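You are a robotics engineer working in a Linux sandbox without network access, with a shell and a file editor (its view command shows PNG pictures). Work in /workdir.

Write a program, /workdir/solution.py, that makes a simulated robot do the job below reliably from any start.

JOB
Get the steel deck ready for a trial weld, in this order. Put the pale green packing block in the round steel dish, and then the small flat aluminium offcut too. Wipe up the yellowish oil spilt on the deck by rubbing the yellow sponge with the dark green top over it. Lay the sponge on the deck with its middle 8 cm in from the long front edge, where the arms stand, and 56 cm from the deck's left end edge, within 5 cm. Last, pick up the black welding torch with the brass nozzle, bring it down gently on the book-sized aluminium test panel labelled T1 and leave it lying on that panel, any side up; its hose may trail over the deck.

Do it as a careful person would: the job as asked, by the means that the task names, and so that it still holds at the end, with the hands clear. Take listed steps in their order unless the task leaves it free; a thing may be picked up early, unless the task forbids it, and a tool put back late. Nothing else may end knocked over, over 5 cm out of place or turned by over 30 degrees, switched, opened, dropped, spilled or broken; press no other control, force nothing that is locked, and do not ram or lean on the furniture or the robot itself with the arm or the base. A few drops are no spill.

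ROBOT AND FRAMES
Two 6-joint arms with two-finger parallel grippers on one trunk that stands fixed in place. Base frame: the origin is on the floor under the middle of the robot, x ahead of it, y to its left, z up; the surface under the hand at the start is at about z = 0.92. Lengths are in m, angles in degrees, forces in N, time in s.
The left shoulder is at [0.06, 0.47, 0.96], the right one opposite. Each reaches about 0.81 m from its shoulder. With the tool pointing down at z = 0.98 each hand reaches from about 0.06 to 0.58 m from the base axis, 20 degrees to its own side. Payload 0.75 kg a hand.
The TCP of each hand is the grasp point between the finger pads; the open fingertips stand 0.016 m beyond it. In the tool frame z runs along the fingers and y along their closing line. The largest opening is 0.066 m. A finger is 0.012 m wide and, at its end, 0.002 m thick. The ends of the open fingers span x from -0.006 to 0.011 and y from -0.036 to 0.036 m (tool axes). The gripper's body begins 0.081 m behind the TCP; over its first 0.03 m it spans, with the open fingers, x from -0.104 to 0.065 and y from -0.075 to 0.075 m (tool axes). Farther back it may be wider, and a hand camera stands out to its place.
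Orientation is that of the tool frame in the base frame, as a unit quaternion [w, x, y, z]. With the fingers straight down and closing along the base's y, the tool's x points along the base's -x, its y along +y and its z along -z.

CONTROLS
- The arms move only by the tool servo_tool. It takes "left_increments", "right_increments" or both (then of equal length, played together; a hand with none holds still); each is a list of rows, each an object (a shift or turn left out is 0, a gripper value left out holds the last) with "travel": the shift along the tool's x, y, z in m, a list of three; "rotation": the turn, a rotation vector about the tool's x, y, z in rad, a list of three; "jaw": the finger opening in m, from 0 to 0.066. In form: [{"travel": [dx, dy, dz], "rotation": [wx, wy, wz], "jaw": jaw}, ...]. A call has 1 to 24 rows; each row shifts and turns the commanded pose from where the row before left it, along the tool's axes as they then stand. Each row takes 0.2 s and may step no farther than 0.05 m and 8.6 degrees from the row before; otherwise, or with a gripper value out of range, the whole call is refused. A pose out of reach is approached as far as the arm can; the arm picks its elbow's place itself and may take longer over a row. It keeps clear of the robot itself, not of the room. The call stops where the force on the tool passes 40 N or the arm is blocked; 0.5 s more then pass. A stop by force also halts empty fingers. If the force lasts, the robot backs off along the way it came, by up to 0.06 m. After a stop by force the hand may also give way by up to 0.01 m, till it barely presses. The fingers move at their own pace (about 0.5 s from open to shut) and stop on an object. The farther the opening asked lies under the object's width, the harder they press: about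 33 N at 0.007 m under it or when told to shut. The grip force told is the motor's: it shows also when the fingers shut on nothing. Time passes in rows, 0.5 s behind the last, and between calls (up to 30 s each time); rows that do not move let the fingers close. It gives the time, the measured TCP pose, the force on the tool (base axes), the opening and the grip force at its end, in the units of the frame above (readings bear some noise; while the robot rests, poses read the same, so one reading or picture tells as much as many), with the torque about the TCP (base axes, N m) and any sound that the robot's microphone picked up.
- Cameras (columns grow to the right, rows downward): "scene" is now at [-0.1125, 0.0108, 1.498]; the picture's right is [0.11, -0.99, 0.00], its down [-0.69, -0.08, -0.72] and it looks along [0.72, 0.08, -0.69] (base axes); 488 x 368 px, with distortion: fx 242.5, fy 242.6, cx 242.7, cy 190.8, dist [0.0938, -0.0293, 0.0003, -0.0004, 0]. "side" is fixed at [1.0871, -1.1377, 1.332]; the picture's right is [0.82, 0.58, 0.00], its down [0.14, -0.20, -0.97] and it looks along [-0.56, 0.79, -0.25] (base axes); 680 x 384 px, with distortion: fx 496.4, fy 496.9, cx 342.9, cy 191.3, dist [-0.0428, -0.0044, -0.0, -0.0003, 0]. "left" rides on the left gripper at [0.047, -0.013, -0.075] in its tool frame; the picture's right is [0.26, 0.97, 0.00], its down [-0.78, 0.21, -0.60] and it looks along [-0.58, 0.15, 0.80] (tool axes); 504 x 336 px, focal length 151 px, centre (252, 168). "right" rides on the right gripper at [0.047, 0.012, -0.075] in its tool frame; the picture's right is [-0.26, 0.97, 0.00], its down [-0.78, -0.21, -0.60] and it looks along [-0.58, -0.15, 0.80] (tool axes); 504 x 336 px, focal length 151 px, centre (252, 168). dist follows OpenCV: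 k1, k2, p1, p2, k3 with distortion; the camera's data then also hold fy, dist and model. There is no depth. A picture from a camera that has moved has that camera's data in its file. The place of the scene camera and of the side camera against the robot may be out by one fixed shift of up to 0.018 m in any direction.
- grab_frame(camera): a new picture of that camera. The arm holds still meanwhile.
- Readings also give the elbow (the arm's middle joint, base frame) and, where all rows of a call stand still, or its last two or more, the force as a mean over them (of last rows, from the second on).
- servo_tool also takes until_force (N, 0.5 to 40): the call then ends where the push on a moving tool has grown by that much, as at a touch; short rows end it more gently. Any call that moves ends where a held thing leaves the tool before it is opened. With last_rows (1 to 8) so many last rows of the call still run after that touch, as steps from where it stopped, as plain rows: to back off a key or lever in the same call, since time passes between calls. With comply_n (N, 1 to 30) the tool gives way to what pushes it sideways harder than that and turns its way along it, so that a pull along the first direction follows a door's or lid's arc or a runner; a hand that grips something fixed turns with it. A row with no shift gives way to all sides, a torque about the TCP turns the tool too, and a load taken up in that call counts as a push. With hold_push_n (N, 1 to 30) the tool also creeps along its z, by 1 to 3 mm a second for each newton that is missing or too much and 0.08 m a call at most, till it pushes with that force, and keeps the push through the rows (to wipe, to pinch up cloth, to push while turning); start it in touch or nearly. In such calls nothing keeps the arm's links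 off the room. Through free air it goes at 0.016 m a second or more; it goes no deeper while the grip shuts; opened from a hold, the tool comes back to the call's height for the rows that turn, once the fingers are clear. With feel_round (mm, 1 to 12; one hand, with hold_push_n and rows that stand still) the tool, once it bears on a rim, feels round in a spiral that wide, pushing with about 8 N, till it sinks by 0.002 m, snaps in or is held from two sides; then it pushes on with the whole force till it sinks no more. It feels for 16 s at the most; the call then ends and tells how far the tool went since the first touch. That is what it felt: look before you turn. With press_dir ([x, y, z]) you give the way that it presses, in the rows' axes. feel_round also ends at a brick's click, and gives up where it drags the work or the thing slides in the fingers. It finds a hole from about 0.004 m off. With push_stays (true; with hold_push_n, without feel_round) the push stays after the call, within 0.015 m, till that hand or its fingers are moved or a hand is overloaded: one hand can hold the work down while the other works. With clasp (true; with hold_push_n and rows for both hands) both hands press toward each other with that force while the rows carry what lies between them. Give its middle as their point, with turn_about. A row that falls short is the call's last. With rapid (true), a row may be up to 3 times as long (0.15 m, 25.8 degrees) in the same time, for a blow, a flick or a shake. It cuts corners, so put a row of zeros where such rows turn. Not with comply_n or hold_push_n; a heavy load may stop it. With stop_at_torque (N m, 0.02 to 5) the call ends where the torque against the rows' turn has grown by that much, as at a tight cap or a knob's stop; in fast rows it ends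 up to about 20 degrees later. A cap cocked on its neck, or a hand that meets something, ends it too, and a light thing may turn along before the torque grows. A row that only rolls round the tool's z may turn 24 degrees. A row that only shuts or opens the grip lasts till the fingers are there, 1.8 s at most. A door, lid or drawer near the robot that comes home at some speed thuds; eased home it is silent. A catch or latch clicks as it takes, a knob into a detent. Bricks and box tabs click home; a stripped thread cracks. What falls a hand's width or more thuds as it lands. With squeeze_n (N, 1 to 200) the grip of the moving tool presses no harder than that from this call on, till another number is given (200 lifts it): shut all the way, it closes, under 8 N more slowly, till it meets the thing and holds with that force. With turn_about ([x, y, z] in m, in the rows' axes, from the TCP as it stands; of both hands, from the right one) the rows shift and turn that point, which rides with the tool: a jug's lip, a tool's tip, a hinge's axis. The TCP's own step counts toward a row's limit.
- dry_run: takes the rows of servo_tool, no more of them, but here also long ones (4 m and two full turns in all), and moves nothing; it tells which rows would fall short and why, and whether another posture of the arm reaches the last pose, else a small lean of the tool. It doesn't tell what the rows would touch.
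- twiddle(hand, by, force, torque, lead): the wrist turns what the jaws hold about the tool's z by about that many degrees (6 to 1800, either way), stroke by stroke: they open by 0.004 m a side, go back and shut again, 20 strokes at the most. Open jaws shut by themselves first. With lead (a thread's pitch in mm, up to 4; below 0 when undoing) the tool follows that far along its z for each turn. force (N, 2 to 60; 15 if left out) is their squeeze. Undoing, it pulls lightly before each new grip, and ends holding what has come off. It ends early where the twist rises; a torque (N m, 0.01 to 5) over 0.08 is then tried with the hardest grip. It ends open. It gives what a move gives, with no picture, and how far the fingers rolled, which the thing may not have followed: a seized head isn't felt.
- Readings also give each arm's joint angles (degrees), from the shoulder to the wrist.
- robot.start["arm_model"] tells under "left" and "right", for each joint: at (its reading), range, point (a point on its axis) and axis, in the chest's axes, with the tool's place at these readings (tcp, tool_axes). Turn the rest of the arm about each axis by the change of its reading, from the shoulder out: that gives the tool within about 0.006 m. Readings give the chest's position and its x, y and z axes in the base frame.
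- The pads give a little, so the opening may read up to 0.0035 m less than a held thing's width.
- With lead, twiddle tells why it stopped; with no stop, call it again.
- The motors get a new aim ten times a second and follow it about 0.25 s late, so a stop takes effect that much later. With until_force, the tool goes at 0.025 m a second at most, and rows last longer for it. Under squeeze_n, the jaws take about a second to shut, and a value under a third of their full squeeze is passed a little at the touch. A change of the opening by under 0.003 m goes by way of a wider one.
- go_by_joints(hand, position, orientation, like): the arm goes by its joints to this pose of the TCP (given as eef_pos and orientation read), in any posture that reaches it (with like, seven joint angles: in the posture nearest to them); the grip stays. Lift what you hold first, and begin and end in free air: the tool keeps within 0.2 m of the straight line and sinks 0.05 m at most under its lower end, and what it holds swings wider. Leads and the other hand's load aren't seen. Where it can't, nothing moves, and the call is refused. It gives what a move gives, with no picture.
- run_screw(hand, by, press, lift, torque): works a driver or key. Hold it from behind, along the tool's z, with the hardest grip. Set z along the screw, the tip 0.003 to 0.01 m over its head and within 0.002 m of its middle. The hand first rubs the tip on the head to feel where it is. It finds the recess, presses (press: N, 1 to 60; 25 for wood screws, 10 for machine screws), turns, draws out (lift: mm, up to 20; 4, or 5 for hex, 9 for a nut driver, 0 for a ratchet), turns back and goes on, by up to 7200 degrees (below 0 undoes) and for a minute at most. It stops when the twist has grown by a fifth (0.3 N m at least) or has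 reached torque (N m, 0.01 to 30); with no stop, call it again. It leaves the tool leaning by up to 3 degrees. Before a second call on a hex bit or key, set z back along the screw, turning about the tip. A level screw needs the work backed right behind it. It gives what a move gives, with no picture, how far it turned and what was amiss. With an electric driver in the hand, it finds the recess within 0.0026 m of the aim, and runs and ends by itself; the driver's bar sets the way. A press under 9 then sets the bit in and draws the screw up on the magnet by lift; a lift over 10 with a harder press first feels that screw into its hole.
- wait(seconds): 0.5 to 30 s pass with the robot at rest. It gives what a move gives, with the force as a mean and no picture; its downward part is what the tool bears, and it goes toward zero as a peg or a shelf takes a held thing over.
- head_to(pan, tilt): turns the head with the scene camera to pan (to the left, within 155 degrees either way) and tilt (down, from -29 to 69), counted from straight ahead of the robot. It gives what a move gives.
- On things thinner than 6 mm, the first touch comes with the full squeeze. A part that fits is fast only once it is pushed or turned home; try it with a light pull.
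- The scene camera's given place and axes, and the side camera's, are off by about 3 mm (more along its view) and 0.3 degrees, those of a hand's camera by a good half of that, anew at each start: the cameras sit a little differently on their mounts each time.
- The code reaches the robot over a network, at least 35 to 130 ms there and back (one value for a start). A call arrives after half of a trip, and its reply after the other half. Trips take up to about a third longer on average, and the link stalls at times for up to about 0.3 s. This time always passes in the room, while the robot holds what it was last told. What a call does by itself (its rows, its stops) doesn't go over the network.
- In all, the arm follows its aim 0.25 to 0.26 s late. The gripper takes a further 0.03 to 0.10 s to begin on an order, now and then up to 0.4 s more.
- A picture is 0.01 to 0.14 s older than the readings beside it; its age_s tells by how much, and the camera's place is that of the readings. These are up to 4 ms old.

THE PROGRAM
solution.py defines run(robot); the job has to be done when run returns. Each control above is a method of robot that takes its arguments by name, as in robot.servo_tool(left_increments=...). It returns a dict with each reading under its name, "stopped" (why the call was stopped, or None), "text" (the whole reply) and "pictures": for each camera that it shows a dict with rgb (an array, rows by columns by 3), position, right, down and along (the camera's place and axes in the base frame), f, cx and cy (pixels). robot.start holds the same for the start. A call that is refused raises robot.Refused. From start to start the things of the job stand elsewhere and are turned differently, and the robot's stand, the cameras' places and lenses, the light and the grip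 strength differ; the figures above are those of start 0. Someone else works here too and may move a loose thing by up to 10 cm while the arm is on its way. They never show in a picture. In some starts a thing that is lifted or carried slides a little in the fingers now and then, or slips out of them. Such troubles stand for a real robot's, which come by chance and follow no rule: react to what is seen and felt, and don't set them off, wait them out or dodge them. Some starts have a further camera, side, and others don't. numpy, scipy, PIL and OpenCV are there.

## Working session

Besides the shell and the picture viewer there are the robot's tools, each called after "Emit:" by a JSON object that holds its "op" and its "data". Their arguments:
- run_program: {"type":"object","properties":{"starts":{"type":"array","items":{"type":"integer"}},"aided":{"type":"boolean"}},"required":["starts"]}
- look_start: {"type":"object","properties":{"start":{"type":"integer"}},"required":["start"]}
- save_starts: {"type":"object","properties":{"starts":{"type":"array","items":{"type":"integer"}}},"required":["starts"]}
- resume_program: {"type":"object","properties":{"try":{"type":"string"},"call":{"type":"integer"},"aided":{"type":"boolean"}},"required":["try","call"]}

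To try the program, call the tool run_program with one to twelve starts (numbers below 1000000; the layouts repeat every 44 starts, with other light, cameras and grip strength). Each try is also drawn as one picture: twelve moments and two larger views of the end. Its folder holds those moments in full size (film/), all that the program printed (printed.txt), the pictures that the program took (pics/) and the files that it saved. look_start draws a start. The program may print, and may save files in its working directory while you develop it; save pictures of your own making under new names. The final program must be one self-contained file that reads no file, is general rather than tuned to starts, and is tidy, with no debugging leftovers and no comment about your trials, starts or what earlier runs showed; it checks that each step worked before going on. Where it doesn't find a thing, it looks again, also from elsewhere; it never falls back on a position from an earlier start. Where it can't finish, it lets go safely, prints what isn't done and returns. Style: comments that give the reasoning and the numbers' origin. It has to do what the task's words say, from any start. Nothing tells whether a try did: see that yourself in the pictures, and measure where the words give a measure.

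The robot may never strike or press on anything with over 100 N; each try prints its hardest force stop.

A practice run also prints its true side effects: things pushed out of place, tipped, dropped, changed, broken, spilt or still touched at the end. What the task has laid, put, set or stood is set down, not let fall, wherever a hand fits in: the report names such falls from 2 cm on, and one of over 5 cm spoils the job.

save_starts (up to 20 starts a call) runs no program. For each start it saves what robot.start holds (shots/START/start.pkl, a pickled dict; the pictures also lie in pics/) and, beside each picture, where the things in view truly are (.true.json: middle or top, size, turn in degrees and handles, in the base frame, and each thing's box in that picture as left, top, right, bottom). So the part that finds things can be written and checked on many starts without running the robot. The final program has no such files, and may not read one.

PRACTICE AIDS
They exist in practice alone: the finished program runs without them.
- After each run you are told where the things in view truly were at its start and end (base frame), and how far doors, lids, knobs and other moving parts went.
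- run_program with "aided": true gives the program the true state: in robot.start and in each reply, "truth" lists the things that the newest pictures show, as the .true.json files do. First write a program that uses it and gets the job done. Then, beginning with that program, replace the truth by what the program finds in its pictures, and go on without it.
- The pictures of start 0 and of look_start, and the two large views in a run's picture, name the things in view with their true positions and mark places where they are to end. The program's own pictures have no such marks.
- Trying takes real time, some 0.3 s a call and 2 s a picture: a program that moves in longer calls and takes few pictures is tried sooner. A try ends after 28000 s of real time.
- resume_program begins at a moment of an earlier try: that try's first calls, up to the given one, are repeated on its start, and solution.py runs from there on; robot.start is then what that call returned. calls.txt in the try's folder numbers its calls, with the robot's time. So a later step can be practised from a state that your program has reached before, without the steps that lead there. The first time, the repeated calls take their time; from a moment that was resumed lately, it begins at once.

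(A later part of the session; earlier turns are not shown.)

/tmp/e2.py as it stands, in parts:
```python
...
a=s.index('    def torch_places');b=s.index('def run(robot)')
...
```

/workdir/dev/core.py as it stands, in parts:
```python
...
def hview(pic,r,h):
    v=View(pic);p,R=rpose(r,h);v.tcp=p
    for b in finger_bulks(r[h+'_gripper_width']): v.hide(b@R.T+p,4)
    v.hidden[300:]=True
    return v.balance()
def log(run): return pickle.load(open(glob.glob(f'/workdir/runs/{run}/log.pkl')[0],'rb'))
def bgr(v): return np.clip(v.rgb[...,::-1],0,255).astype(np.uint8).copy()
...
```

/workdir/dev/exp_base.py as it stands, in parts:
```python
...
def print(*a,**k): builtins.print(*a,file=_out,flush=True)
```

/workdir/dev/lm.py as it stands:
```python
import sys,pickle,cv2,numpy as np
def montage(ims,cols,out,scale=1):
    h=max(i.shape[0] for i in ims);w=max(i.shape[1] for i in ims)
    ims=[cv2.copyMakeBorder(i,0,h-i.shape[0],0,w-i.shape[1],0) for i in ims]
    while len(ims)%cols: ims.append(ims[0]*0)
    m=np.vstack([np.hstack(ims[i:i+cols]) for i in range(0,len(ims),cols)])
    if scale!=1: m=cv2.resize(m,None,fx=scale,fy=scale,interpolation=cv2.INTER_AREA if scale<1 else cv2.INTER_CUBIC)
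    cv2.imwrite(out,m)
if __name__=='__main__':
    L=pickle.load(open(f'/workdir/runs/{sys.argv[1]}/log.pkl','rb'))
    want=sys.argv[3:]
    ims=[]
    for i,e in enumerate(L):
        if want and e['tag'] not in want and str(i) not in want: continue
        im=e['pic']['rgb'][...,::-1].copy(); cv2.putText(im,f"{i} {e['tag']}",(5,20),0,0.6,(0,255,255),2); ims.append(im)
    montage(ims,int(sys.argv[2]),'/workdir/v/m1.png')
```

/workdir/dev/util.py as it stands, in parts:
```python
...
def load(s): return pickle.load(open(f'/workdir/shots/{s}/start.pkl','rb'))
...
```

```bash
cd /workdir && cat src/p8_cell*
```

```text
# ---------------------------------------------------------------- knowing where things are, and moving them

HEAD_POSES = ((0, 48), (25, 45), (-25, 45), (0, 60), (0, 33))       # pan and tilt; the first shows the whole deck
# The least score that counts as a find, midway between those of true and of chance matches.
ENOUGH = {"panel": 0.38, "dish": 0.42, "block": 0.55, "offcut": 0.72, "sponge": 0.6, "torch": 0.28}


class Cell:
    """The robot and what it knows of the deck."""

    def __init__(self, robot):
        self.robot = robot
        self.arms = {side: Arm(robot, side) for side in SIDES}
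        self.known = {}             # name: pose
        self.corner = None
        self.oil = None             # points of the spill, where the head camera saw them
        self.finished = set()       # the things that were last set down at their goal, and the oil once gone
        self.held_size = None       # of the thing last grasped, as it lay
        self.overview = None        # the head camera's last picture with the arms parked
        self.by_head = {}           # where that camera, uncorrected, saw things that haven't been handled since
        self.head_errors = []       # from there to where a hand saw them

    def things(self, *without):
        return [pose for name, pose in self.known.items() if name not in without]

    def level_at(self, point):
        """The height of what a thing at this point lies on."""
        if "dish" in self.known and gap(point, self.known["dish"].point) < DISH_RIM_RADIUS:
            return DISH_FLOOR_Z
        return PANEL_Z if "panel" in self.known and self.known["panel"].inside(point) > 0 else DECK_Z

    def find(self, view, name, near=(0.5, 0.0), reach=0.75):
        """A thing's pose in a view, or None; and what the view tells of the hand's error."""
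        if name == "nozzle":
            torch = self.known["torch"]
            return find_nozzle(view, torch, self.level_at(torch.place(NOZZLE_AT))), None
        if name in ("panel", "dish"):
            score, pose = find_panel(view) if name == "panel" else find_dish(view, near, reach)
            return (pose if score > ENOUGH[name] else None), None
        finder = {"block": find_block, "offcut": find_offcut, "sponge": find_sponge, "torch": find_torch}[name]
        best = (ENOUGH[name], None, None)
        by_dish = "dish" in self.known and gap(near, self.known["dish"].point) < reach + DISH_FLOOR_RADIUS
        for z in (DECK_Z, PANEL_Z) + ((DISH_FLOOR_Z,) if by_dish and name in ("block", "offcut") else ()):
            score, pose, *error = finder(view, z, near, reach)
            if pose is not None and (z == DISH_FLOOR_Z) == (self.level_at(pose.point) == DISH_FLOOR_Z):
                score -= 0.15 * (z != self.level_at(pose.point))
                if score > best[0]:
                    best = (score, pose, error[0] if error else None)
        return best[1:]

    def head_view(self):
        view = View(self.robot.grab_frame(camera="scene")["pictures"]["scene"])
        view.eye += self.head_error
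        for arm in self.arms.values():
            arm.hide_in(view)
        return view.balance()

    @property
    def head_error(self):
        return np.median(self.head_errors or [np.zeros(3)], axis=0)

    def survey(self, *needed):
        """Parks the arms and looks over the deck, from other head poses too while something needed is missing."""
        for arm in self.arms.values():
            arm.park()
        self.by_head = {}
        for pan, tilt in HEAD_POSES:
            self.robot.head_to(pan=pan, tilt=tilt)
            view = self.head_view()
            if (pan, tilt) == HEAD_POSES[0]:
                self.overview = view
            for name in ("panel", "dish", "block", "sponge", "torch", "nozzle"):
                if name not in self.by_head and (name != "nozzle" or "torch" in self.by_head):
                    pose, _ = self.find(view, name)
                    if pose is not None:
                        self.known[name], self.by_head[name] = pose, pose.point - self.head_error
            corner = None if "corner" in self.by_head else find_corner(view)
            if corner is not None:
                self.corner, self.by_head["corner"] = corner, corner.point - self.head_error
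            if self.oil is None and self.corner is not None:
                # A spill is some 45 cm2; small patches of its colour are the fringes of other things.
                spills = [spots for spots in oil_spots(view, (0.5, 0.0), (0.25, 0.6), 0.06) if len(spots) > 100]
                self.oil = spills[0] - self.head_error if spills else None
            if self.oil is not None:
                self.by_head["oil"] = self.oil
            missing = [name for name in needed if name not in self.by_head]
            if not missing:
                if (pan, tilt) != HEAD_POSES[0]:
                    self.robot.head_to(pan=HEAD_POSES[0][0], tilt=HEAD_POSES[0][1])
                return
        raise Setback("can't see the " + " or the ".join(missing))

    def glance(self, name):
        """Looks for a thing with the head, past the arms as they stand; returns its pose, or None."""
        pose, _ = self.find(self.head_view(), name)
        if pose is not None:
            self.known[name] = pose
        return pose

    def sight(self, arm, name, near=None, view=None, reach=0.13):
        """Looks from the hand for a thing that may have been moved by 0.1 m; returns its pose, or None."""
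        near = self.known[name].point if near is None else near
        pose, error = self.find(view or arm.look(), name, near, reach)
        if pose is None:
            return None
        self.known[name] = pose
        if name == "sponge":                    # its outline is large and crisp enough to tell the lean
            arm.error += error
        # The head camera is off by up to 18 mm and the hand by 10; more means that the thing was moved.
        seen = self.by_head.pop(name, None)
        if seen is not None and gap(seen, pose.point) < 0.035:
            self.head_errors.append(at_height(pose.point - seen, 0.0))
        return pose

    def sight_again(self, arm, name):
        # Seen end on, the offcut may vanish in the glare. The last look then stands, and the grip tells the rest.
        if self.sight(arm, name) is None and name != "offcut":
            raise Setback(f"the {name} isn't where it was")
        return self.known[name]

    def use(self, side):
        self.arms[SIDES[side == SIDES[0]]].park()
        return self.arms[side]

    def take(self, name, onward):
        """Grasps a thing and returns the grip. onward(grip) tells what the next move would then cost."""
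        for _ in range(4):
            ways = grips_for(name, self.known[name], self.things(name))
            if not ways:
                raise Setback(f"the {name} is out of reach")
            _, grip, planned = min(ways, key=lambda way: way[0] + onward(way[1]))
            arm, axes = self.use(grip.side), grip.axes(planned.yaw)
            arm.travel(grip.point(planned, grip.hold.jaw) - 0.075 * axes[:, 2], axes, JAW_OPEN)
            pose = self.sight_again(arm, name)
            if gap(pose.point, planned.point) < 0.03 and abs(wrap(pose.yaw - planned.yaw, np.pi)) < 0.2:
                self.close_in(arm, grip, planned.yaw)
                return grip
        raise Setback(f"the {name} doesn't stay in one place")

    def close_in(self, arm, grip, yaw):
        """Comes down on a thing that the hand has in sight, aiming anew on the way, and shuts on it."""
        name, hold = grip.name, grip.hold

        def aim():
            seen = self.known[name]
            pose = Pose(seen.point, yaw + wrap(seen.yaw - yaw, np.pi), seen.size)
            return pose, grip.point(pose, hold.jaw), grip.axes(pose.yaw)

        # The sponge leaves the open fingers 3 mm a side, so it needs more looks, and closer ones.
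        for back in (0.055, 0.035, 0.026) if name == "sponge" else (0.05,):
            before, point, axes = aim()
            arm.go(point - back * axes[:, 2], axes, stride=0.015)
            arm.settle(point - back * axes[:, 2], 0.0015, slack=0.0 if name == "sponge" else 0.01)
            if gap(self.sight_again(arm, name).point, before.point) > 0.02:
                raise Setback(f"the {name} has moved")
        pose, point, axes = aim()
        if name == "sponge":
            for back in (0.024, 0.017, 0.009, 0.0):
                arm.settle(point - back * axes[:, 2], 0.0015, 3)
        else:
            above = point + (0.012 + min(pose.size[2], 0.016)) * UP
            arm.go(above, axes, hold.jaw, 0.01)
            arm.settle(above, slack=0.005)
            arm.lower(point[2])
        if arm.point[2] > point[2] + 0.011:
            raise Setback(f"the fingers didn't get down round the {name}")
        arm.shut(hold.shut_to * pose.size[1], hold.squeeze, pose)
        self.held_size = self.known.pop(name).size
        self.by_head.pop(name, None)
        if not hold.shut_to and abs(arm.jaw / pose.size[1] - 0.95) > 0.3:
            arm.release(JAW_OPEN)
            raise Setback(f"the fingers missed the {name}")

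    def ceiling(self, start, end):
        """The height of the tallest thing that a load would pass over on this straight way."""
        return heights(self.things(), np.linspace(start, end, 30)[:, None] + footprint((0.12, 0.12))).max()

    def carry(self, grip, pose, clearance=0.025):
        """Takes the held thing to above a pose. It goes low and gently, in case it slips."""
        arm = self.arms[grip.side]
        point, axes = grip.point(pose, arm.jaw), grip.axes(pose.yaw)
        z = max(self.ceiling(arm.point, point), pose.point[2]) + point[2] - pose.point[2] + clearance
        arm.rise(z, 0.01)
        arm.go(drawn_in(arm.side, at_height(point, z + 0.012), axes), axes, stride=0.015)      # 12 mm for the sag
        arm.rise(z - 0.008, 0.01)

    def set_down(self, grip, pose):
        """Lowers the held thing from above a pose till it touches, and lets go."""
        arm = self.arms[grip.side]
        point, axes = grip.point(pose, arm.jaw), grip.axes(pose.yaw)
        ground = heights(self.things(), pose.place(footprint(pose.size, 0.02))).max()
        above = at_height(point, max(ground, pose.point[2]) + point[2] - pose.point[2] + 0.018)
        arm.go(above, axes, stride=0.01)
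        arm.settle(above, 0.003, slack=0.008)
        arm.lower(point[2])
        if arm.point[2] > point[2] + 0.018:
            raise Setback(f"the {grip.name} met something on its way down")
        self.known[grip.name] = Pose(pose.point + at_height(arm.point - point, 0.0), pose.yaw, pose.size)
        arm.release(pose.size[1] + 0.008)
        # The sponge is light and barely narrower than the opening, so it may cling.
        for _ in range(3 if grip.name == "sponge" else 0):
            if self.sight(arm, "sponge"):
                return
            arm.go(point + 0.01 * UP, stride=0.01)
            arm.lower(point[2])
            arm.set_jaw(pose.size[1] - 0.005)
            arm.release(JAW_OPEN)

    def stage(self, grip, size, onward, drawback=None):
        """Sets the held thing down on bare deck, where a hand can take it easily for what is next.

        onward(grip) is what that would cost, and drawback(spots) counts against some places.
        """
        things, view = self.things(), self.overview
        options = [Grip(grip.name, side, np.radians(pitch))
                   for side in SIDES for pitch in np.arange(0, grip.hold.pitch + 1, 10)]
        costs = np.minimum([onward(option) for option in options], 100.0)
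        options = [(cost, option) for cost, option in zip(costs, options) if cost < costs.min() + 6]
        cluttered = ((np.abs(view.green) > 0.06) | (view.light < 0.5)).astype(np.float32)      # tools and hose
        oil = np.zeros((0, 3)) if self.oil is None or "oil" in self.finished else self.oil[::5] + self.head_error
        best = (np.inf, None)
        for yaw in np.radians(np.arange(0, 360, 15)):
            spots = lattice(np.arange(0.24, 0.56, 0.015), np.arange(-0.5, 0.4, 0.015), (DECK_Z,))
            frame = Pose(np.zeros(3), yaw, size)
            area = spots[:, None] + frame.place(footprint(size, 0.015))
            spots = spots[(sample(cluttered, view.project(area)).max(1) < 0.5) & (heights(things, area).max(1) == DECK_Z)
                          & (self.corner.local(area)[..., 0].min(1) > 0.01)]
            cost = grip.strain(spots, yaw, things, size) + (drawback(spots) if drawback else 0.0)
            spots, cost = spots[cost < np.inf], cost[cost < np.inf]
            if len(spots) == 0:
                continue
            cost += 3 * np.linalg.norm(spots - self.arms[grip.side].point, axis=1)
            cost += 4 * (frame.inside(oil - spots[:, None]) > -0.012).any(1)
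            outward = {side: np.arctan2(*(spots - SHOULDER[side])[:, 1::-1].T) for side in SIDES}
            cost += np.min([np.where(np.abs(wrap(yaw + flip - outward[option.side])) < 1.45,
                                     next_cost + option.strain(spots, yaw + flip, things), np.inf)
                            for next_cost, option in options for flip in (0.0, np.pi)], axis=0)
            if cost.min() < best[0]:
                best = (cost.min(), Pose(spots[cost.argmin()], yaw, size))
        if best[1] is None:
            raise Setback(f"no free place to set the {grip.name} down")
        self.carry(grip, best[1])
        self.set_down(grip, best[1])

    def let_go(self):
        """Whatever a hand still holds is brought down till it rests; then the hands open and rise."""
        for arm in self.arms.values():
            if arm.load is not None:
                arm.load = None
                arm.lower(self.level_at(arm.point) + TIP_BEYOND_TCP + 0.01)
            if not arm.parked:
                arm.release(JAW_OPEN)
```

```bash
cd /workdir && cat src/p9_job*; cat dev/spy.py dev/core.py dev/mm.py dev/o.sh dev/build.sh
```

```text
# ---------------------------------------------------------------- the job

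RELAY_COST = 5.0                # setting a thing down for the other hand, in units of Grip.strain
MIDWAY = np.array([0.37, 0.0, DECK_Z])
SPONGE_GOAL = (0.08, -0.56, 0.0)    # from the deck's front left corner, as the job says


class Job(Cell):
    """Each step does one move from a new survey, and returns True once it sees that its work is done."""

    def __init__(self, robot):
        super().__init__(robot)
        self.mishap = None          # where a hand was when something last went wrong
        self.torch_tries = 0

    def insist(self, step, *args, rounds=10):
        for _ in range(rounds):
            try:
                if step(*args):
                    return True
            except Setback as setback:
                print("Trying again:", setback)
                self.mishap = next((arm.point for arm in self.arms.values() if not arm.parked), None)
                self.let_go()
        return False

    # ---- the block and the offcut

    def search_offcut(self):
        """The head camera barely shows the offcut, so a hand looks: where it should be, then round about."""
        panel = self.known["panel"]
        hints = [self.known.pop("offcut").point] if "offcut" in self.known else []
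        hints += [point for point in (self.mishap, panel.point) if point is not None]
        around = [hint + 0.11 * heading(yaw) for hint in hints for yaw in panel.yaw + np.arange(6) * np.pi / 3]
        for spot in hints + around:
            side = nearer_side(spot)
            # The picture is widest along the closing line, so that goes along the panel.
            axes = tool_axes(facing(side, Pose(spot, panel.yaw + np.pi / 2)).yaw)
            arm = self.use(side)
            arm.travel(drawn_in(side, at_height(spot, PANEL_Z + 0.12), axes), axes, JAW_OPEN)
            if self.sight(arm, "offcut", spot):
                return
        raise Setback("can't see the offcut")

    def dish_places(self, name):
        """(pose, drawback) pairs in the dish: the block to one side, the offcut in the room left beside it."""
        middle = at_height(self.known["dish"].point, DISH_FLOOR_Z)
        if name == "block":
            return [(Pose(middle + sign * 0.016 * heading(yaw + np.pi / 2), yaw, BLOCK_SIZE), 0.0)
                    for yaw in np.radians(np.arange(0, 360, 20)) for sign in (1, -1)]
        block = self.known["block"]
        along, across, _ = block.local(middle)
        # 45 mm between their middles leaves room for a finger. On top of the block is the last resort.
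        spots = [(at_height(block.place((along, np.copysign(apart, across), 0)), DISH_FLOOR_Z), drawback)
                 for apart, drawback in ((0.045, 0.0), (0.04, 1.0))]
        spots.append((at_height(block.point, DISH_FLOOR_Z + BLOCK_SIZE[2]), RELAY_COST + 2))
        return [(Pose(spot, block.yaw + flip, OFFCUT_SIZE), drawback) for spot, drawback in spots for flip in (0, np.pi)]

    def in_dish(self, name):
        return gap(self.known[name].point, self.known["dish"].point) < DISH_FLOOR_RADIUS

    def put_in_dish(self, name):
        self.survey("corner", "panel", "dish", *{name} - {"offcut"})
        if name == "offcut" and (name not in self.known or self.mishap is not None):
            self.search_offcut()
        self.mishap = None
        # One that has fallen in is taken again and set down, if the fingers fit round it.
        if self.in_dish(name) and (name in self.finished or not grips_for(name, self.known[name], self.things(name))):
            return True

        def to_dish(grip):
            return easiest(grip.squared(), self.dish_places(name), self.things(name))

        def onward(grip):
            return min(to_dish(grip)[0], RELAY_COST * (3 if grip.side == nearer else 1))

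        nearer = nearer_side(self.known["dish"].point)
        self.finished.discard(name)
        grip = self.take(name, onward).squared()
        arm = self.arms[grip.side]
        cost, pose = to_dish(grip)
        for _ in range(3):
            if cost > RELAY_COST + 3:
                break
            # The camera looks ahead of the fingers; from a little behind, it shows the whole dish.
            self.carry(grip, Pose(pose.place((-0.07 * np.sin(grip.pitch), 0, 0)), pose.yaw, pose.size))
            view = arm.look()
            if not (self.sight(arm, "dish", view=view) or self.glance("dish")):
                break
            if name == "offcut":
                self.sight(arm, "block", self.known["dish"].point, view)
            cost, better = to_dish(grip)
            if cost <= RELAY_COST + 3 and gap(better.point, pose.point) < 0.04:
                self.set_down(grip, better)
                self.finished.add(name)
                if name == "block":
                    return bool(self.sight(arm, name)) and self.in_dish(name)
                # Bright on bright steel, the offcut may not show. Then the spot where it touched down counts.
                view = arm.look()
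                self.sight(arm, "dish", view=view)
                self.sight(arm, name, view=view, reach=0.015)
                return self.in_dish(name)
            pose = better
        self.stage(grip, pose.size, lambda option: to_dish(option)[0])
        return False

    # ---- the sponge

    def swing_sponge(self):
        """Turns a sponge that lies too far off and crosswise, by a low push on its farther end."""
        side = nearer_side(self.known["sponge"].point)
        arm, outward = self.use(side), bearing(self.known["sponge"].point - SHOULDER[side])
        axes = tool_axes(outward, np.radians(35))
        arm.travel(drawn_in(side, self.known["sponge"].point + 0.09 * UP - 0.06 * heading(outward), axes), axes, JAW_OPEN)
        if not self.sight(arm, "sponge"):
            raise Setback("the sponge isn't where it was")
        sponge = facing(side, self.known["sponge"])
        askew = wrap(sponge.yaw - outward)
        if abs(askew) < 0.5:
            raise Setback("the sponge is out of reach")
        # Pushed 30 mm from its middle, it pivots about as far on the other side. A tip
        # 10 mm above the deck pushes it too low to tip it over.
        pivot, flank = np.array([-0.03, 0.0, 0.0]), np.copysign(sponge.size[1] / 2, askew)
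        tips = [sponge.place((0.03, flank + np.copysign(0.02, flank), 0.01))]
        for swung in np.linspace(0, np.clip(askew, -0.9, 0.9), 4):
            tips.append(Pose(sponge.place(pivot), sponge.yaw - swung).place((0.03, flank, 0.01) - pivot))
        points = np.array(tips) - TIP_BEYOND_TCP * axes[:, 2]
        arm.go(points[0] + 0.04 * UP, axes, 0.0, 0.02)
        arm.go(points[0], stride=0.01)
        arm.settle(points[0], 0.003)
        for step in np.diff(points, axis=0):
            if arm.shift(step, 0.006):
                break
        arm.shift(-0.06 * axes[:, 2], 0.015)

    def wipe(self, grip, size):
        """Rubs the held sponge over the oil until the head camera sees none left."""
        arm = self.arms[grip.side]
        spill = self.oil + self.head_error
        middle, left_over = spill.mean(0), spill
        for _ in range(4):
            _, poses = wipe_path(grip, size, left_over, self.things())
            if poses is None:
                break
            self.carry(grip, poses[0])
            start, axes = grip.point(poses[0], arm.jaw), grip.axes(poses[0].yaw)
            arm.go(start + 0.015 * UP, axes, stride=0.01)
            arm.lower(start[2])
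            for pose in poses[1:]:
                arm.move(at_height(grip.point(pose, arm.jaw), arm.point[2]), axes, stride=0.012,
                         hold_push_n=3, press_dir=(-UP @ arm.aim_axes).tolist())
            # 0.18 m toward its own side, the hand is out of the head camera's way. It avoids having to go high.
            aside = [middle + (ahead, np.copysign(0.18, SHOULDER[grip.side][1]), 0) for ahead in (0, 0.03, 0.06, 0.09)]
            places = [(Pose(spot, poses[0].yaw, size), 100 * (self.ceiling(middle, spot) - DECK_Z)) for spot in aside]
            self.carry(grip, min(places, key=lambda place: place[1])[0])
            view = self.head_view()
            # A streak too thin for full colour still comes to a quarter of it.
            traces = [spots for spots in oil_spots(view, middle, (0.12, 0.12), 0.04)
                      if np.linalg.norm(spill - spots.mean(0), axis=1).min() < 0.02]
            if not traces and view.look_up(spill)[1].mean() > 0.9:
                self.finished.add("oil")
                self.carry(grip, poses[0])
                return
            left_over = np.vstack(traces or [spill])

    def wipe_and_lay(self):
        self.survey("corner", "oil", "sponge")
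        goal, size = self.corner.place(SPONGE_GOAL), self.known["sponge"].size
        # The job allows 50 mm; the rest is for the camera's error.
        if {"oil", "sponge"} <= self.finished and gap(self.known["sponge"].point, goal) < 0.03:
            return True
        if not grips_for("sponge", self.known["sponge"], self.things("sponge")):
            self.swing_sponge()
            return False

        def to_goal(grip):
            spots = [goal] + [goal + off * heading(yaw) for off in (0.012, 0.024) for yaw in np.arange(6) * np.pi / 3]
            places = [(Pose(spot, yaw, size), 100 * gap(spot, goal))
                      for spot in spots for yaw in np.radians(np.arange(0, 360, 20))]
            return easiest(grip, places, self.things("sponge"))

        costs = {}

        def onward(grip):
            key = (grip.side, grip.pitch, grip.offset, "oil" in self.finished)
            if key not in costs:
                costs[key] = (to_goal(grip.squared()) if "oil" in self.finished else
                              wipe_path(grip.squared(), size, self.oil + self.head_error, self.things("sponge")))[0]
            # Taken near its end, or askew by its upper edge, it would work loose in the rubbing.
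            return costs[key] + 200 * abs(grip.offset) + 60 * abs(grip.roll)

        def by_relay(grip):
            """It is set down about midway between the arms and taken anew."""
            yaw = bearing(MIDWAY - SHOULDER[grip.side])
            return 2 * RELAY_COST + min(grip.squared().strain(MIDWAY, yaw, [], size)[0], RELAY_COST)

        def early(spots):
            """The sponge belongs at its goal only after the wiping."""
            return 20.0 * ("oil" not in self.finished) * (np.linalg.norm(spots - goal, axis=1) < 0.065)

        self.finished.discard("sponge")
        grip = self.take("sponge", lambda grip: onward(grip) if onward(grip) < 2 * RELAY_COST else by_relay(grip))
        fit_to_wipe, grip, size = onward(grip) < 2 * RELAY_COST, grip.squared(), self.held_size
        if "oil" not in self.finished and fit_to_wipe:
            self.wipe(grip, size)
        cost, pose = to_goal(grip)
        if "oil" in self.finished and cost < np.inf:
            self.carry(grip, pose)
            self.set_down(grip, pose)
            self.finished.add("sponge")
        else:
            self.stage(grip, size, onward, early)
        return False

    # ---- the torch

    def draw_torch_near(self):
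        """The handle lies beyond reach, but the nozzle doesn't: lifts that a little and draws the torch in."""
        rings = self.known["torch"].place(RINGS_AT)
        arm = self.arms[self.take("nozzle", lambda grip: 0.0).side]
        inward = at_height(SHOULDER[arm.side] - rings, 0.0)
        # At 0.565 from the shoulder the handle takes a hand that is nearly upright.
        pull = inward * max(1 - 0.565 / np.linalg.norm(inward), 0.05)
        end = arm.point + pull
        arm.rise(PANEL_Z + 0.024, 0.008)
        arm.shift(at_height(end - arm.point, 0.0), 0.008)
        ground = heights([self.known["panel"]], arm.point + footprint((0.03, 0.03))).max()
        arm.lower(ground + TIP_BEYOND_TCP)
        arm.release(0.05)

    def torch_margins(self, spots, yaw):
        """How far inside the panel the rings, the torch's middle and its nozzle's root are, with the handle at these spots."""
        return [self.known["panel"].inside(spots + Pose(np.zeros(3), yaw).place(local))
                for local in (RINGS_AT, TORCH_MIDDLE_AT, NOZZLE_ROOT_AT)]

    def torch_places(self, torch, spring_back):
        """(pose, drawback) pairs that keep the torch on the panel, also once the hose has taken back that share of the turn."""
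        spots = self.known["panel"].place(lattice(np.arange(-0.12, 0.121, 0.005), np.arange(-0.07, 0.071, 0.005),
                                                  (PANEL_SIZE[2],)))
        places = []
        for swing in np.radians(np.arange(-70, 71, 5)):
            drawback = abs(swing)
            for share in (1, 1 - spring_back):
                rings, middle, nozzle = self.torch_margins(spots, torch.yaw + share * swing)
                # The handle must bear. The light nozzle should too, but may stand out over the edge.
                drawback = (drawback + (np.maximum(0.015 - rings, 0) / 0.01) ** 2 + (np.maximum(0.06 - middle, 0) / 0.025) ** 2
                            + np.clip(0.02 - nozzle, 0, 0.05) / 0.025)
            places.append((Pose(spots[drawback.argmin()], torch.yaw + swing, HANDLE_SIZE), drawback.min()))
        return places

    def lay_torch(self):
        self.survey("panel", "torch", "nozzle")
        torch = self.known["torch"]
        rings, middle, nozzle = self.torch_margins(torch.point, torch.yaw)
        if "torch" in self.finished and rings > -0.01 and middle > 0.025 and (nozzle > -0.01 or self.torch_tries > 1):
            return True
        ways = grips_for("torch", torch, self.things("torch", "nozzle"))
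        if not ways or ways[0][0] > 6.5:
            self.draw_torch_near()
            return False
        self.finished.discard("torch")
        grip = self.take("torch", lambda grip: 0.0)
        arm = self.arms[grip.side]
        nozzle = self.known.pop("nozzle")
        held = Pose(arm.point, bearing(np.cross(arm.axes[:, 1], UP)))
        # The round handle may be rolled a little on the way. A nozzle that lay higher than the handle is dipped level.
        dip = np.clip((nozzle.point[2] - torch.point[2]) / -NOZZLE_AT[0], 0.0, None)
        places = self.torch_places(held, 0.8 if self.torch_tries else 0.4)
        options = [Grip("torch", grip.side, grip.pitch - dip, grip.roll + roll, grip.offset)
                   for roll in np.radians((-15, 0, 15))]
        (cost, pose), grip = min(((easiest(option, places, self.things()), option) for option in options),
                                 key=lambda way: way[0][0] + 4 * abs(way[1].roll - grip.roll))
        if cost == np.inf:
            raise Setback("the panel is out of reach")
        # Turned too far and back again, the torch drags the hose round, which then has less to spring back.
        beyond = np.clip(wrap(pose.yaw - held.yaw), -0.6, 0.6)
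        self.carry(grip, Pose(pose.place((0, 0.1 * beyond, 0)), pose.yaw + beyond, pose.size), 0.035)
        self.carry(grip, pose, 0.035)
        self.set_down(grip, pose)
        self.finished.add("torch")
        self.torch_tries += 1
        return False


def run(robot):
    job = Job(robot)
    steps = [("put the block in the dish", job.put_in_dish, "block"),
             ("put the offcut in the dish", job.put_in_dish, "offcut"),
             ("wipe up the oil and lay the sponge down", job.wipe_and_lay),
             ("lay the torch on the panel", job.lay_torch)]
    try:
        while steps and job.insist(*steps[0][1:]):
            steps.pop(0)
    except robot.Refused as refusal:
        print("A call was refused:", refusal)
    job.let_go()
    for words, *_ in steps:
        print("Not done:", words)
    if not steps:
        print("All done.")


# ======================= development only
import pickle as _pickle, time as _time
_out=open('out.txt','w')
def note(*a):
    print(*[np.round(x,4) if isinstance(x,(np.ndarray,float,np.floating)) else x for x in a],file=_out,flush=True)
np.set_printoptions(suppress=True,linewidth=200)
_arms={}
_init=Arm.__init__
def _ini(self,robot,side): _init(self,robot,side); _arms[side]=self
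Arm.__init__=_ini
class Spy:
    def __init__(s,robot):
        s._r=robot;s.start=robot.start;s.Refused=robot.Refused;s.log=[];s.truth={};s.last=robot.start;s.n=0;s.tag='';s.upd(robot.start)
    def upd(s,r):
        for t in r.get('truth') or []: s.truth[t['name']]=t
    def __getattr__(s,k):
        f=getattr(s._r,k)
        def g(**kw):
            r=f(**kw);s.upd(r);s.n+=1
            if k=='grab_frame':
                c=kw['camera'];s.log.append(dict(tag=s.tag,n=s.n,cam=c,pic=r['pictures'][c],r={a:b for a,b in s.last.items() if a!='pictures'},truth=dict(s.truth),seen=r.get('truth')))
                note(f'  #{s.n} PIC {len(s.log)-1} {c} {s.tag}')
            elif 'clock' in r:
                s.last=r
                for h in SIDES:
                    if h+'_increments' in kw or kw.get('hand')==h:
                        o={a:b for a,b in kw.items() if 'increments' not in a and a not in('press_dir','like','orientation','hand')}
                        q=r[h+'_orientation'];z=Rotation.from_quat([q[1],q[2],q[3],q[0]]).as_matrix()[:,2]
                        A=_arms.get(h)
                        d=f"d{np.round((np.array(r[h+'_eef_pos'])-A.aim)*1000).astype(int).tolist()} t{np.degrees(np.cross(A.aim_axes[:,2],z))[:2].round(1).tolist()}" if A else ''
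                        note(f"  #{s.n} {r['clock']} {h[0]}{len(kw.get(h+'_increments',[]))} {o or ''} {r[h+'_eef_pos']} {d} F{np.round(r[h+'_contact_force']).astype(int).tolist()} e{r[h+'_joint angles'][3]:.0f} w={r[h+'_gripper_width']} g={r[h+'_grasp_force']}",(r['stopped'] or '')[:200],*[f'{a}={b}' for a,b in r.items() if 'sound' in a or 'heard' in a or 'microph' in a])
            return r
        return g
    def save(s):
        for e in s.log:
            e['pic']=dict(e['pic'])
        _pickle.dump(s.log,open('log.pkl','wb'))
def _f(x):
    if isinstance(x,Pose): return f"P({x.point[0]:.3f},{x.point[1]:.3f},{x.point[2]:.3f},{np.degrees(wrap(x.yaw)):.0f}{'' if x.size is None else ' w%.0f'%(x.size[1]*1000)})"
    if isinstance(x,Grip): return f"G({x.name} {x.side} p{np.degrees(x.pitch):.0f} r{np.degrees(x.roll):.0f} o{x.offset*1000:.0f})"
    if isinstance(x,Arm): return x.side
    if isinstance(x,View) or callable(x): return '.'
    if isinstance(x,(tuple,list)): return '('+','.join(_f(y) for y in x)+')'
    if isinstance(x,(np.ndarray,float,np.floating)): return str(np.round(x,3))
    return str(x)
def _trace(cls,n):
    f=getattr(cls,n)
    def g(self,*a,**k):
        note('>',n,*[_f(x) for x in a]); old=self.robot.tag; self.robot.tag=n[:6]+':'+next((getattr(x,'name',x) for x in a if isinstance(x,(str,Grip))),'')
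        try: r=f(self,*a,**k)
        except Setback as e:
            note('<!',n,e); raise
        finally: self.robot.tag=old
        if r is not None: note('<',n,_f(r))
        if n=='survey': note('   known',*[k+_f(v) for k,v in self.known.items()],'corner',_f(self.corner),'bias',_f(self.head_error),'oil',None if self.oil is None else (len(self.oil),_f(self.oil.mean(0))))
        if n=='survey' and self.robot.truth: note('   truth',*[f"{k}{v.get('centre',v.get('top'))}{v.get('yaw','')}" for k,v in self.robot.truth.items()])
        return r
    setattr(cls,n,g)
for _n in('survey','glance','sight','take','close_in','carry','set_down','stage','let_go'): _trace(Cell,_n)
for _n in('search_offcut','put_in_dish','swing_sponge','wipe','wipe_and_lay','draw_torch_near','lay_torch'): _trace(Job,_n)
def _score(n):
    f=globals()[n]
    def g(view,*a):
        r=f(view,*a)
        if view.tcp is not None or r[0]<ENOUGH[n[5:]]+.06: note('     ',n,'%.2f'%r[0],_f(r[1]),*([np.degrees(r[2][:2]).round(1),round(r[2][2]*1000,1)] if len(r)>2 and r[2] is not None and view.tcp is not None else []))
        return r
    globals()[n]=g
for _n in('find_panel','find_dish','find_block','find_offcut','find_sponge','find_torch'): _score(_n)
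_oil=oil_spots
def oil_spots(v,m,h,l):
    r=_oil(v,m,h,l); note('      oil',[(len(p),p.mean(0)[:2].round(3).tolist()) for p in r]); return r
_run=run
def run(robot):
    s=Spy(robot)
    try: _run(s)
    finally: s.save(); note('calls',s.n,'pics',len(s.log),'cpu',_time.process_time())
import glob,pickle,sys,json
_src=''.join(open(f).read() for f in sorted(glob.glob('/workdir/src/p*.py')))
open('/tmp/all_src.py','w').write(_src)
exec(compile(_src,'/tmp/all_src.py','exec'))
from lm import montage
from util import load,truth
np.set_printoptions(precision=3,suppress=True,linewidth=200)
def rpose(r,h):
    q=r[h+'_orientation']; return np.array(r[h+'_eef_pos']),Rotation.from_quat([q[1],q[2],q[3],q[0]]).as_matrix()
def hview(pic,r,h):
    v=View(pic);p,R=rpose(r,h);v.tcp=p
    for b in finger_bulks(r[h+'_gripper_width']): v.hide(b@R.T+p,4)
    v.hidden[300:]=True
    return v.balance()
def log(run): return pickle.load(open(glob.glob(f'/workdir/runs/{run}/log.pkl')[0],'rb'))
def bgr(v): return np.clip(v.rgb[...,::-1],0,255).astype(np.uint8).copy()
def dots(im,uv,c=(0,0,255),sc=1,r=1):
    for u,w in np.reshape(uv,(-1,2)):
        if abs(u)<3000 and abs(w)<3000: cv2.circle(im,(int(((u+.5)*sc-.5)*8),int(((w+.5)*sc-.5)*8)),int(8*r),c,-1,cv2.LINE_AA,3)
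def poly(im,uv,c=(0,0,255),sc=1):
    cv2.polylines(im,[np.clip(((np.array(uv)+.5)*sc-.5)*8,-30000,30000).astype(np.int32)],True,c,1,cv2.LINE_AA,3)
def hide_arm(v,r,h):
    p,R=rpose(r,h);cube=np.array([(x,y,z) for x in(-1,1) for y in(-1,1) for z in(-1,1)])
    ch=[SHOULDER[h],np.array(r[h+'_elbow']),p-.2*R[:,2]]
    for a,b in zip(ch,ch[1:]): v.hide(np.vstack([a+.035*cube,b+.035*cube]),1)
    v.hide(np.vstack([cube*(.065,.08,.06)+(-.02,0,-.14),cube*(.01,.04,0)+(0,0,.016)])@R.T+p,1)
def sview(pic,r):
    v=View(pic)
    for h in SIDES: hide_arm(v,r,h)
    return v.balance()
def scenes(pat='*',tags=None):
    for f in sorted(glob.glob(f'/workdir/runs/{pat}/log.pkl')):
        for i,e in enumerate(pickle.load(open(f,'rb'))):
            if e['cam']=='scene' and (tags is None or e['tag'] in tags): yield f.split('/')[-2]+f':{i}',sview(e['pic'],e['r']),e['truth']
def starts(rng=range(44)):
    for s in rng:
        d=load(s); yield str(s),sview(d['pictures']['scene'],d),truth(s)
import sys,pickle,cv2
from lm import montage
ims=[];C={}
for a in sys.argv[2:]:
    r,i=a.split(':')
    for k in i.split(','):
        if r not in C: C[r]=pickle.load(open(f'/workdir/runs/{r}/log.pkl','rb'))
        e=C[r][int(k)];im=e['pic']['rgb'][...,::-1].copy();cv2.putText(im,f"{r[-6:]} {k} {e['tag']}",(5,20),0,0.6,(0,255,255),2);ims.append(im)
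montage(ims,int(sys.argv[1]),'/workdir/v/m1.png')
#!/bin/bash
# o.sh RUN FROM_PATTERN NLINES
grep -v "^   truth\|^      oil" /workdir/runs/$1/out.txt | sed 's/squeeze_n/sq/; s/hold_push_n/push/' | awk -v p="$2" -v n="$3" -v k="${4:-1}" '$0~p{c++} c>=k&&m<n{print; m++}' | cut -c1-${5:-170}
#!/bin/bash
cd /workdir
if [ "$1" = final ]; then cat src/p*.py > solution.py
elif [ -n "$1" ]; then cat src/p*.py dev/$1 dev/spy.py > solution.py
else cat src/p*.py dev/spy.py > solution.py; fi
python3 -m py_compile solution.py; wc -l solution.py; date
```

```bash
cd /workdir && ls runs | tr '\n' ' ' | cut -c1-3000; cd dev && python3 - <<'E'
import glob,pickle
for f in sorted(glob.glob('/workdir/runs/014*/log.pkl')):
    L=pickle.load(open(f,'rb'))
    print(f.split('/')[-2],[(i,e['tag']) for i,e in enumerate(L) if e['cam']!='scene' and 'sponge' in e['tag']].__len__())
L=pickle.load(open(glob.glob('/workdir/runs/014*46/log.pkl')[0],'rb'))
print(L[22]['truth'].keys()); print([v for k,v in L[22]['truth'].items() if 'sponge' in k])
E
```

```text
004_start0 005_start19 005_start4 005_start9 006_start4 007_start19 008_start19 009_start16 009_start3 010_start4 010_start42 011_start19 011_start4 011_start42 012_start19 013_start19 013_start4 014_start44 014_start46 014_start47 014_start48 014_start52 014_start54 014_start60 014_start61 014_start67 014_start71 014_start74 014_start87 015_start46 015_start52 015_start54 015_start60 015_start67 015_start87 
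014_start44 5
014_start46 36
014_start47 16
014_start48 17
014_start52 5
014_start54 5
014_start60 0
014_start61 10
014_start67 10
014_start71 9
014_start74 10
014_start87 5
dict_keys(['packing block', 'steel parts dish', 'aluminium offcut', 'sponge', 'steel deck', 'welding torch', 'aluminium test panel', 'pliers', 'gas nozzle', 'torch trigger', 'nozzle reamer', 'scouring pad', 'torch hose', 'spray bottle trigger', 'spray bottle'])
[{'name': 'sponge', 'centre': [0.59, -0.011, 0.936], 'corners': [[0.635, -0.041, 0.937], [0.601, 0.042, 0.923], [0.545, 0.019, 0.937], [0.58, -0.064, 0.949]], 'top_z': 0.952}]
```

```bash
cd /workdir/dev && python3 mm.py 3 014_start46:22,25 014_start47:32,35,36,37 014_start48:17,19 014_start61:21 014_start71:14 014_start74:13,15
```

```text
(no output)
```

View /workdir/v/m1.png

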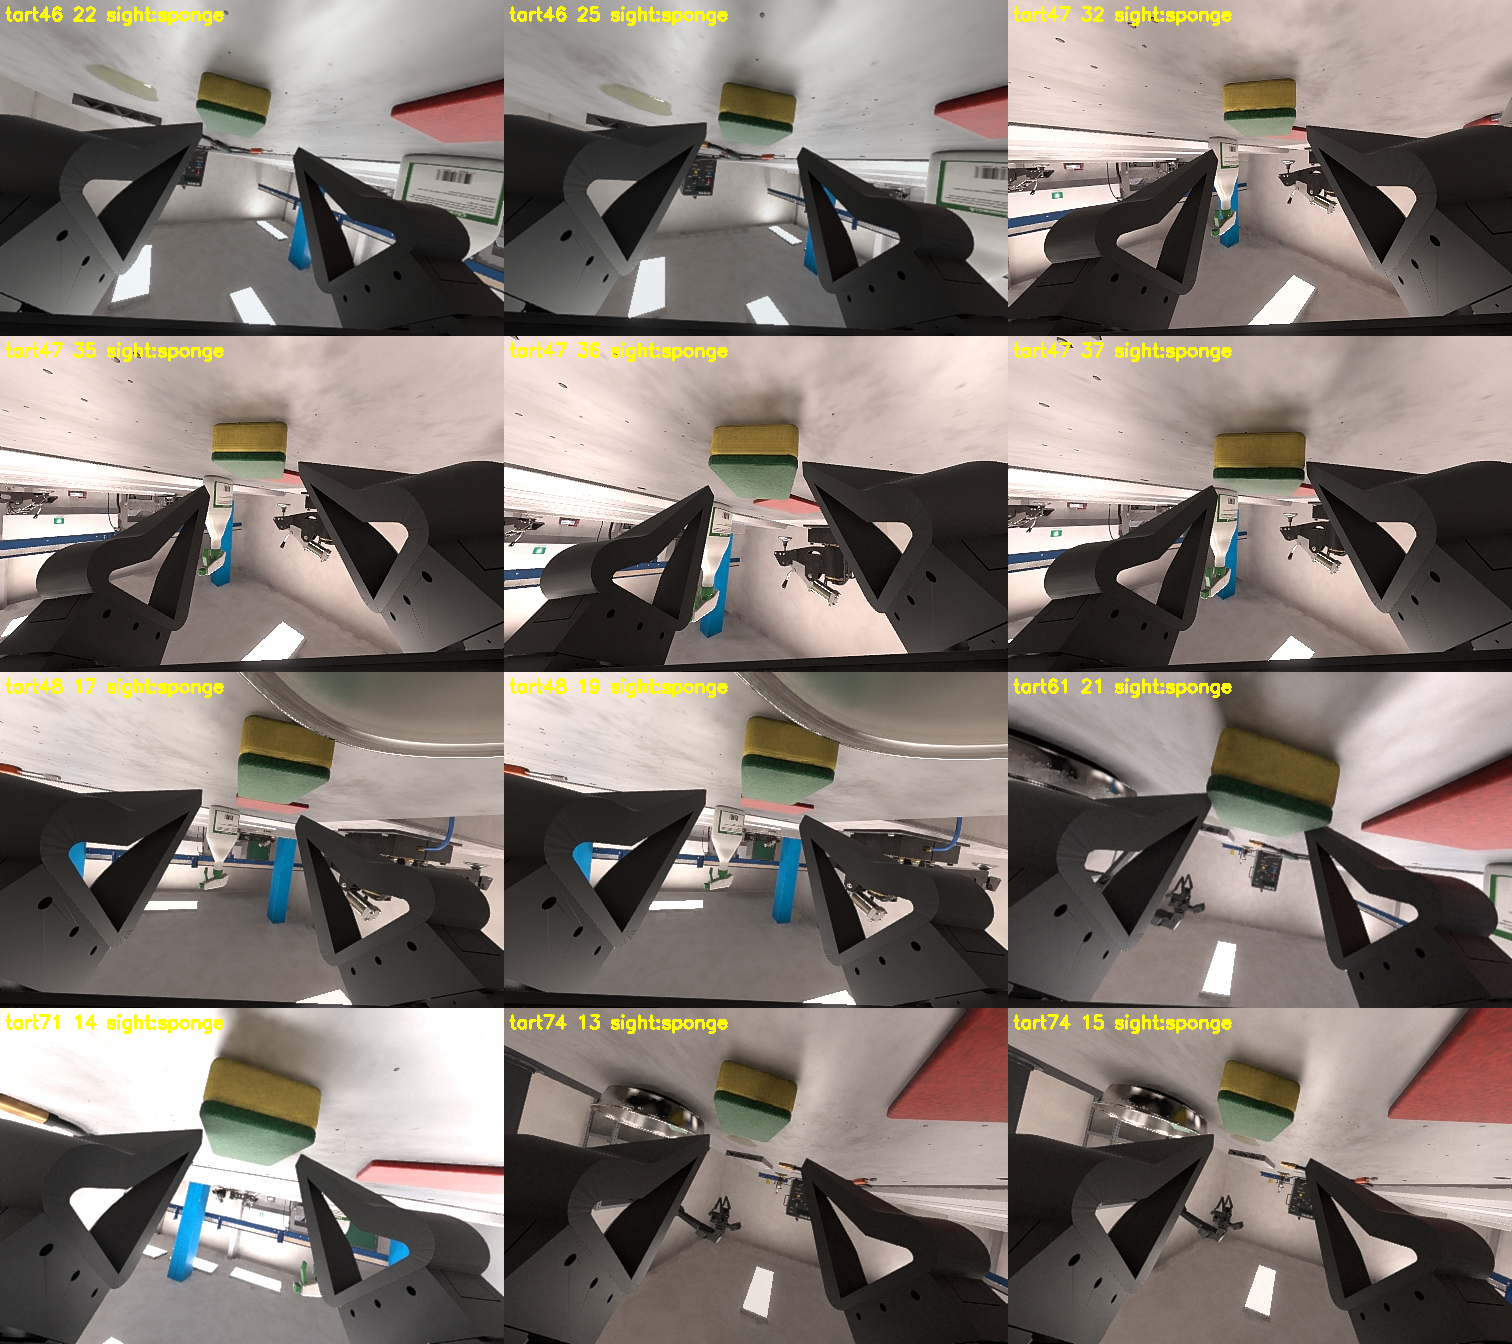

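```bash
cd /workdir/dev && cat > t30.py <<'E'
from core import *
ims=[]
for r,ks in (('014_start46',(22,25)),('014_start47',(32,36)),('014_start48',(17,)),('014_start61',(21,)),('014_start71',(14,)),('014_start74',(13,))):
    L=log(r)
    for k in ks:
        e=L[k];v=hview(e['pic'],e['r'],e['cam'])
        g=v.green/np.maximum(v.value,.3);y=v.yellow/np.maximum(v.value,.3)
        crop=lambda a:cv2.resize(a[30:190,170:370],None,fx=2,fy=2,interpolation=cv2.INTER_NEAREST)
        cm=lambda a,s:cv2.applyColorMap(np.uint8(np.clip(a/s,0,1)*255),cv2.COLORMAP_TURBO)
        ims+= [crop(bgr(v)),crop(cm(g,.4)),crop(cm(y,.8))]
montage(ims[:12],3,'/workdir/v/m1.png');montage(ims[12:],3,'/workdir/v/m2.png')
E
python3 t30.py
```

```text
(no output)
```

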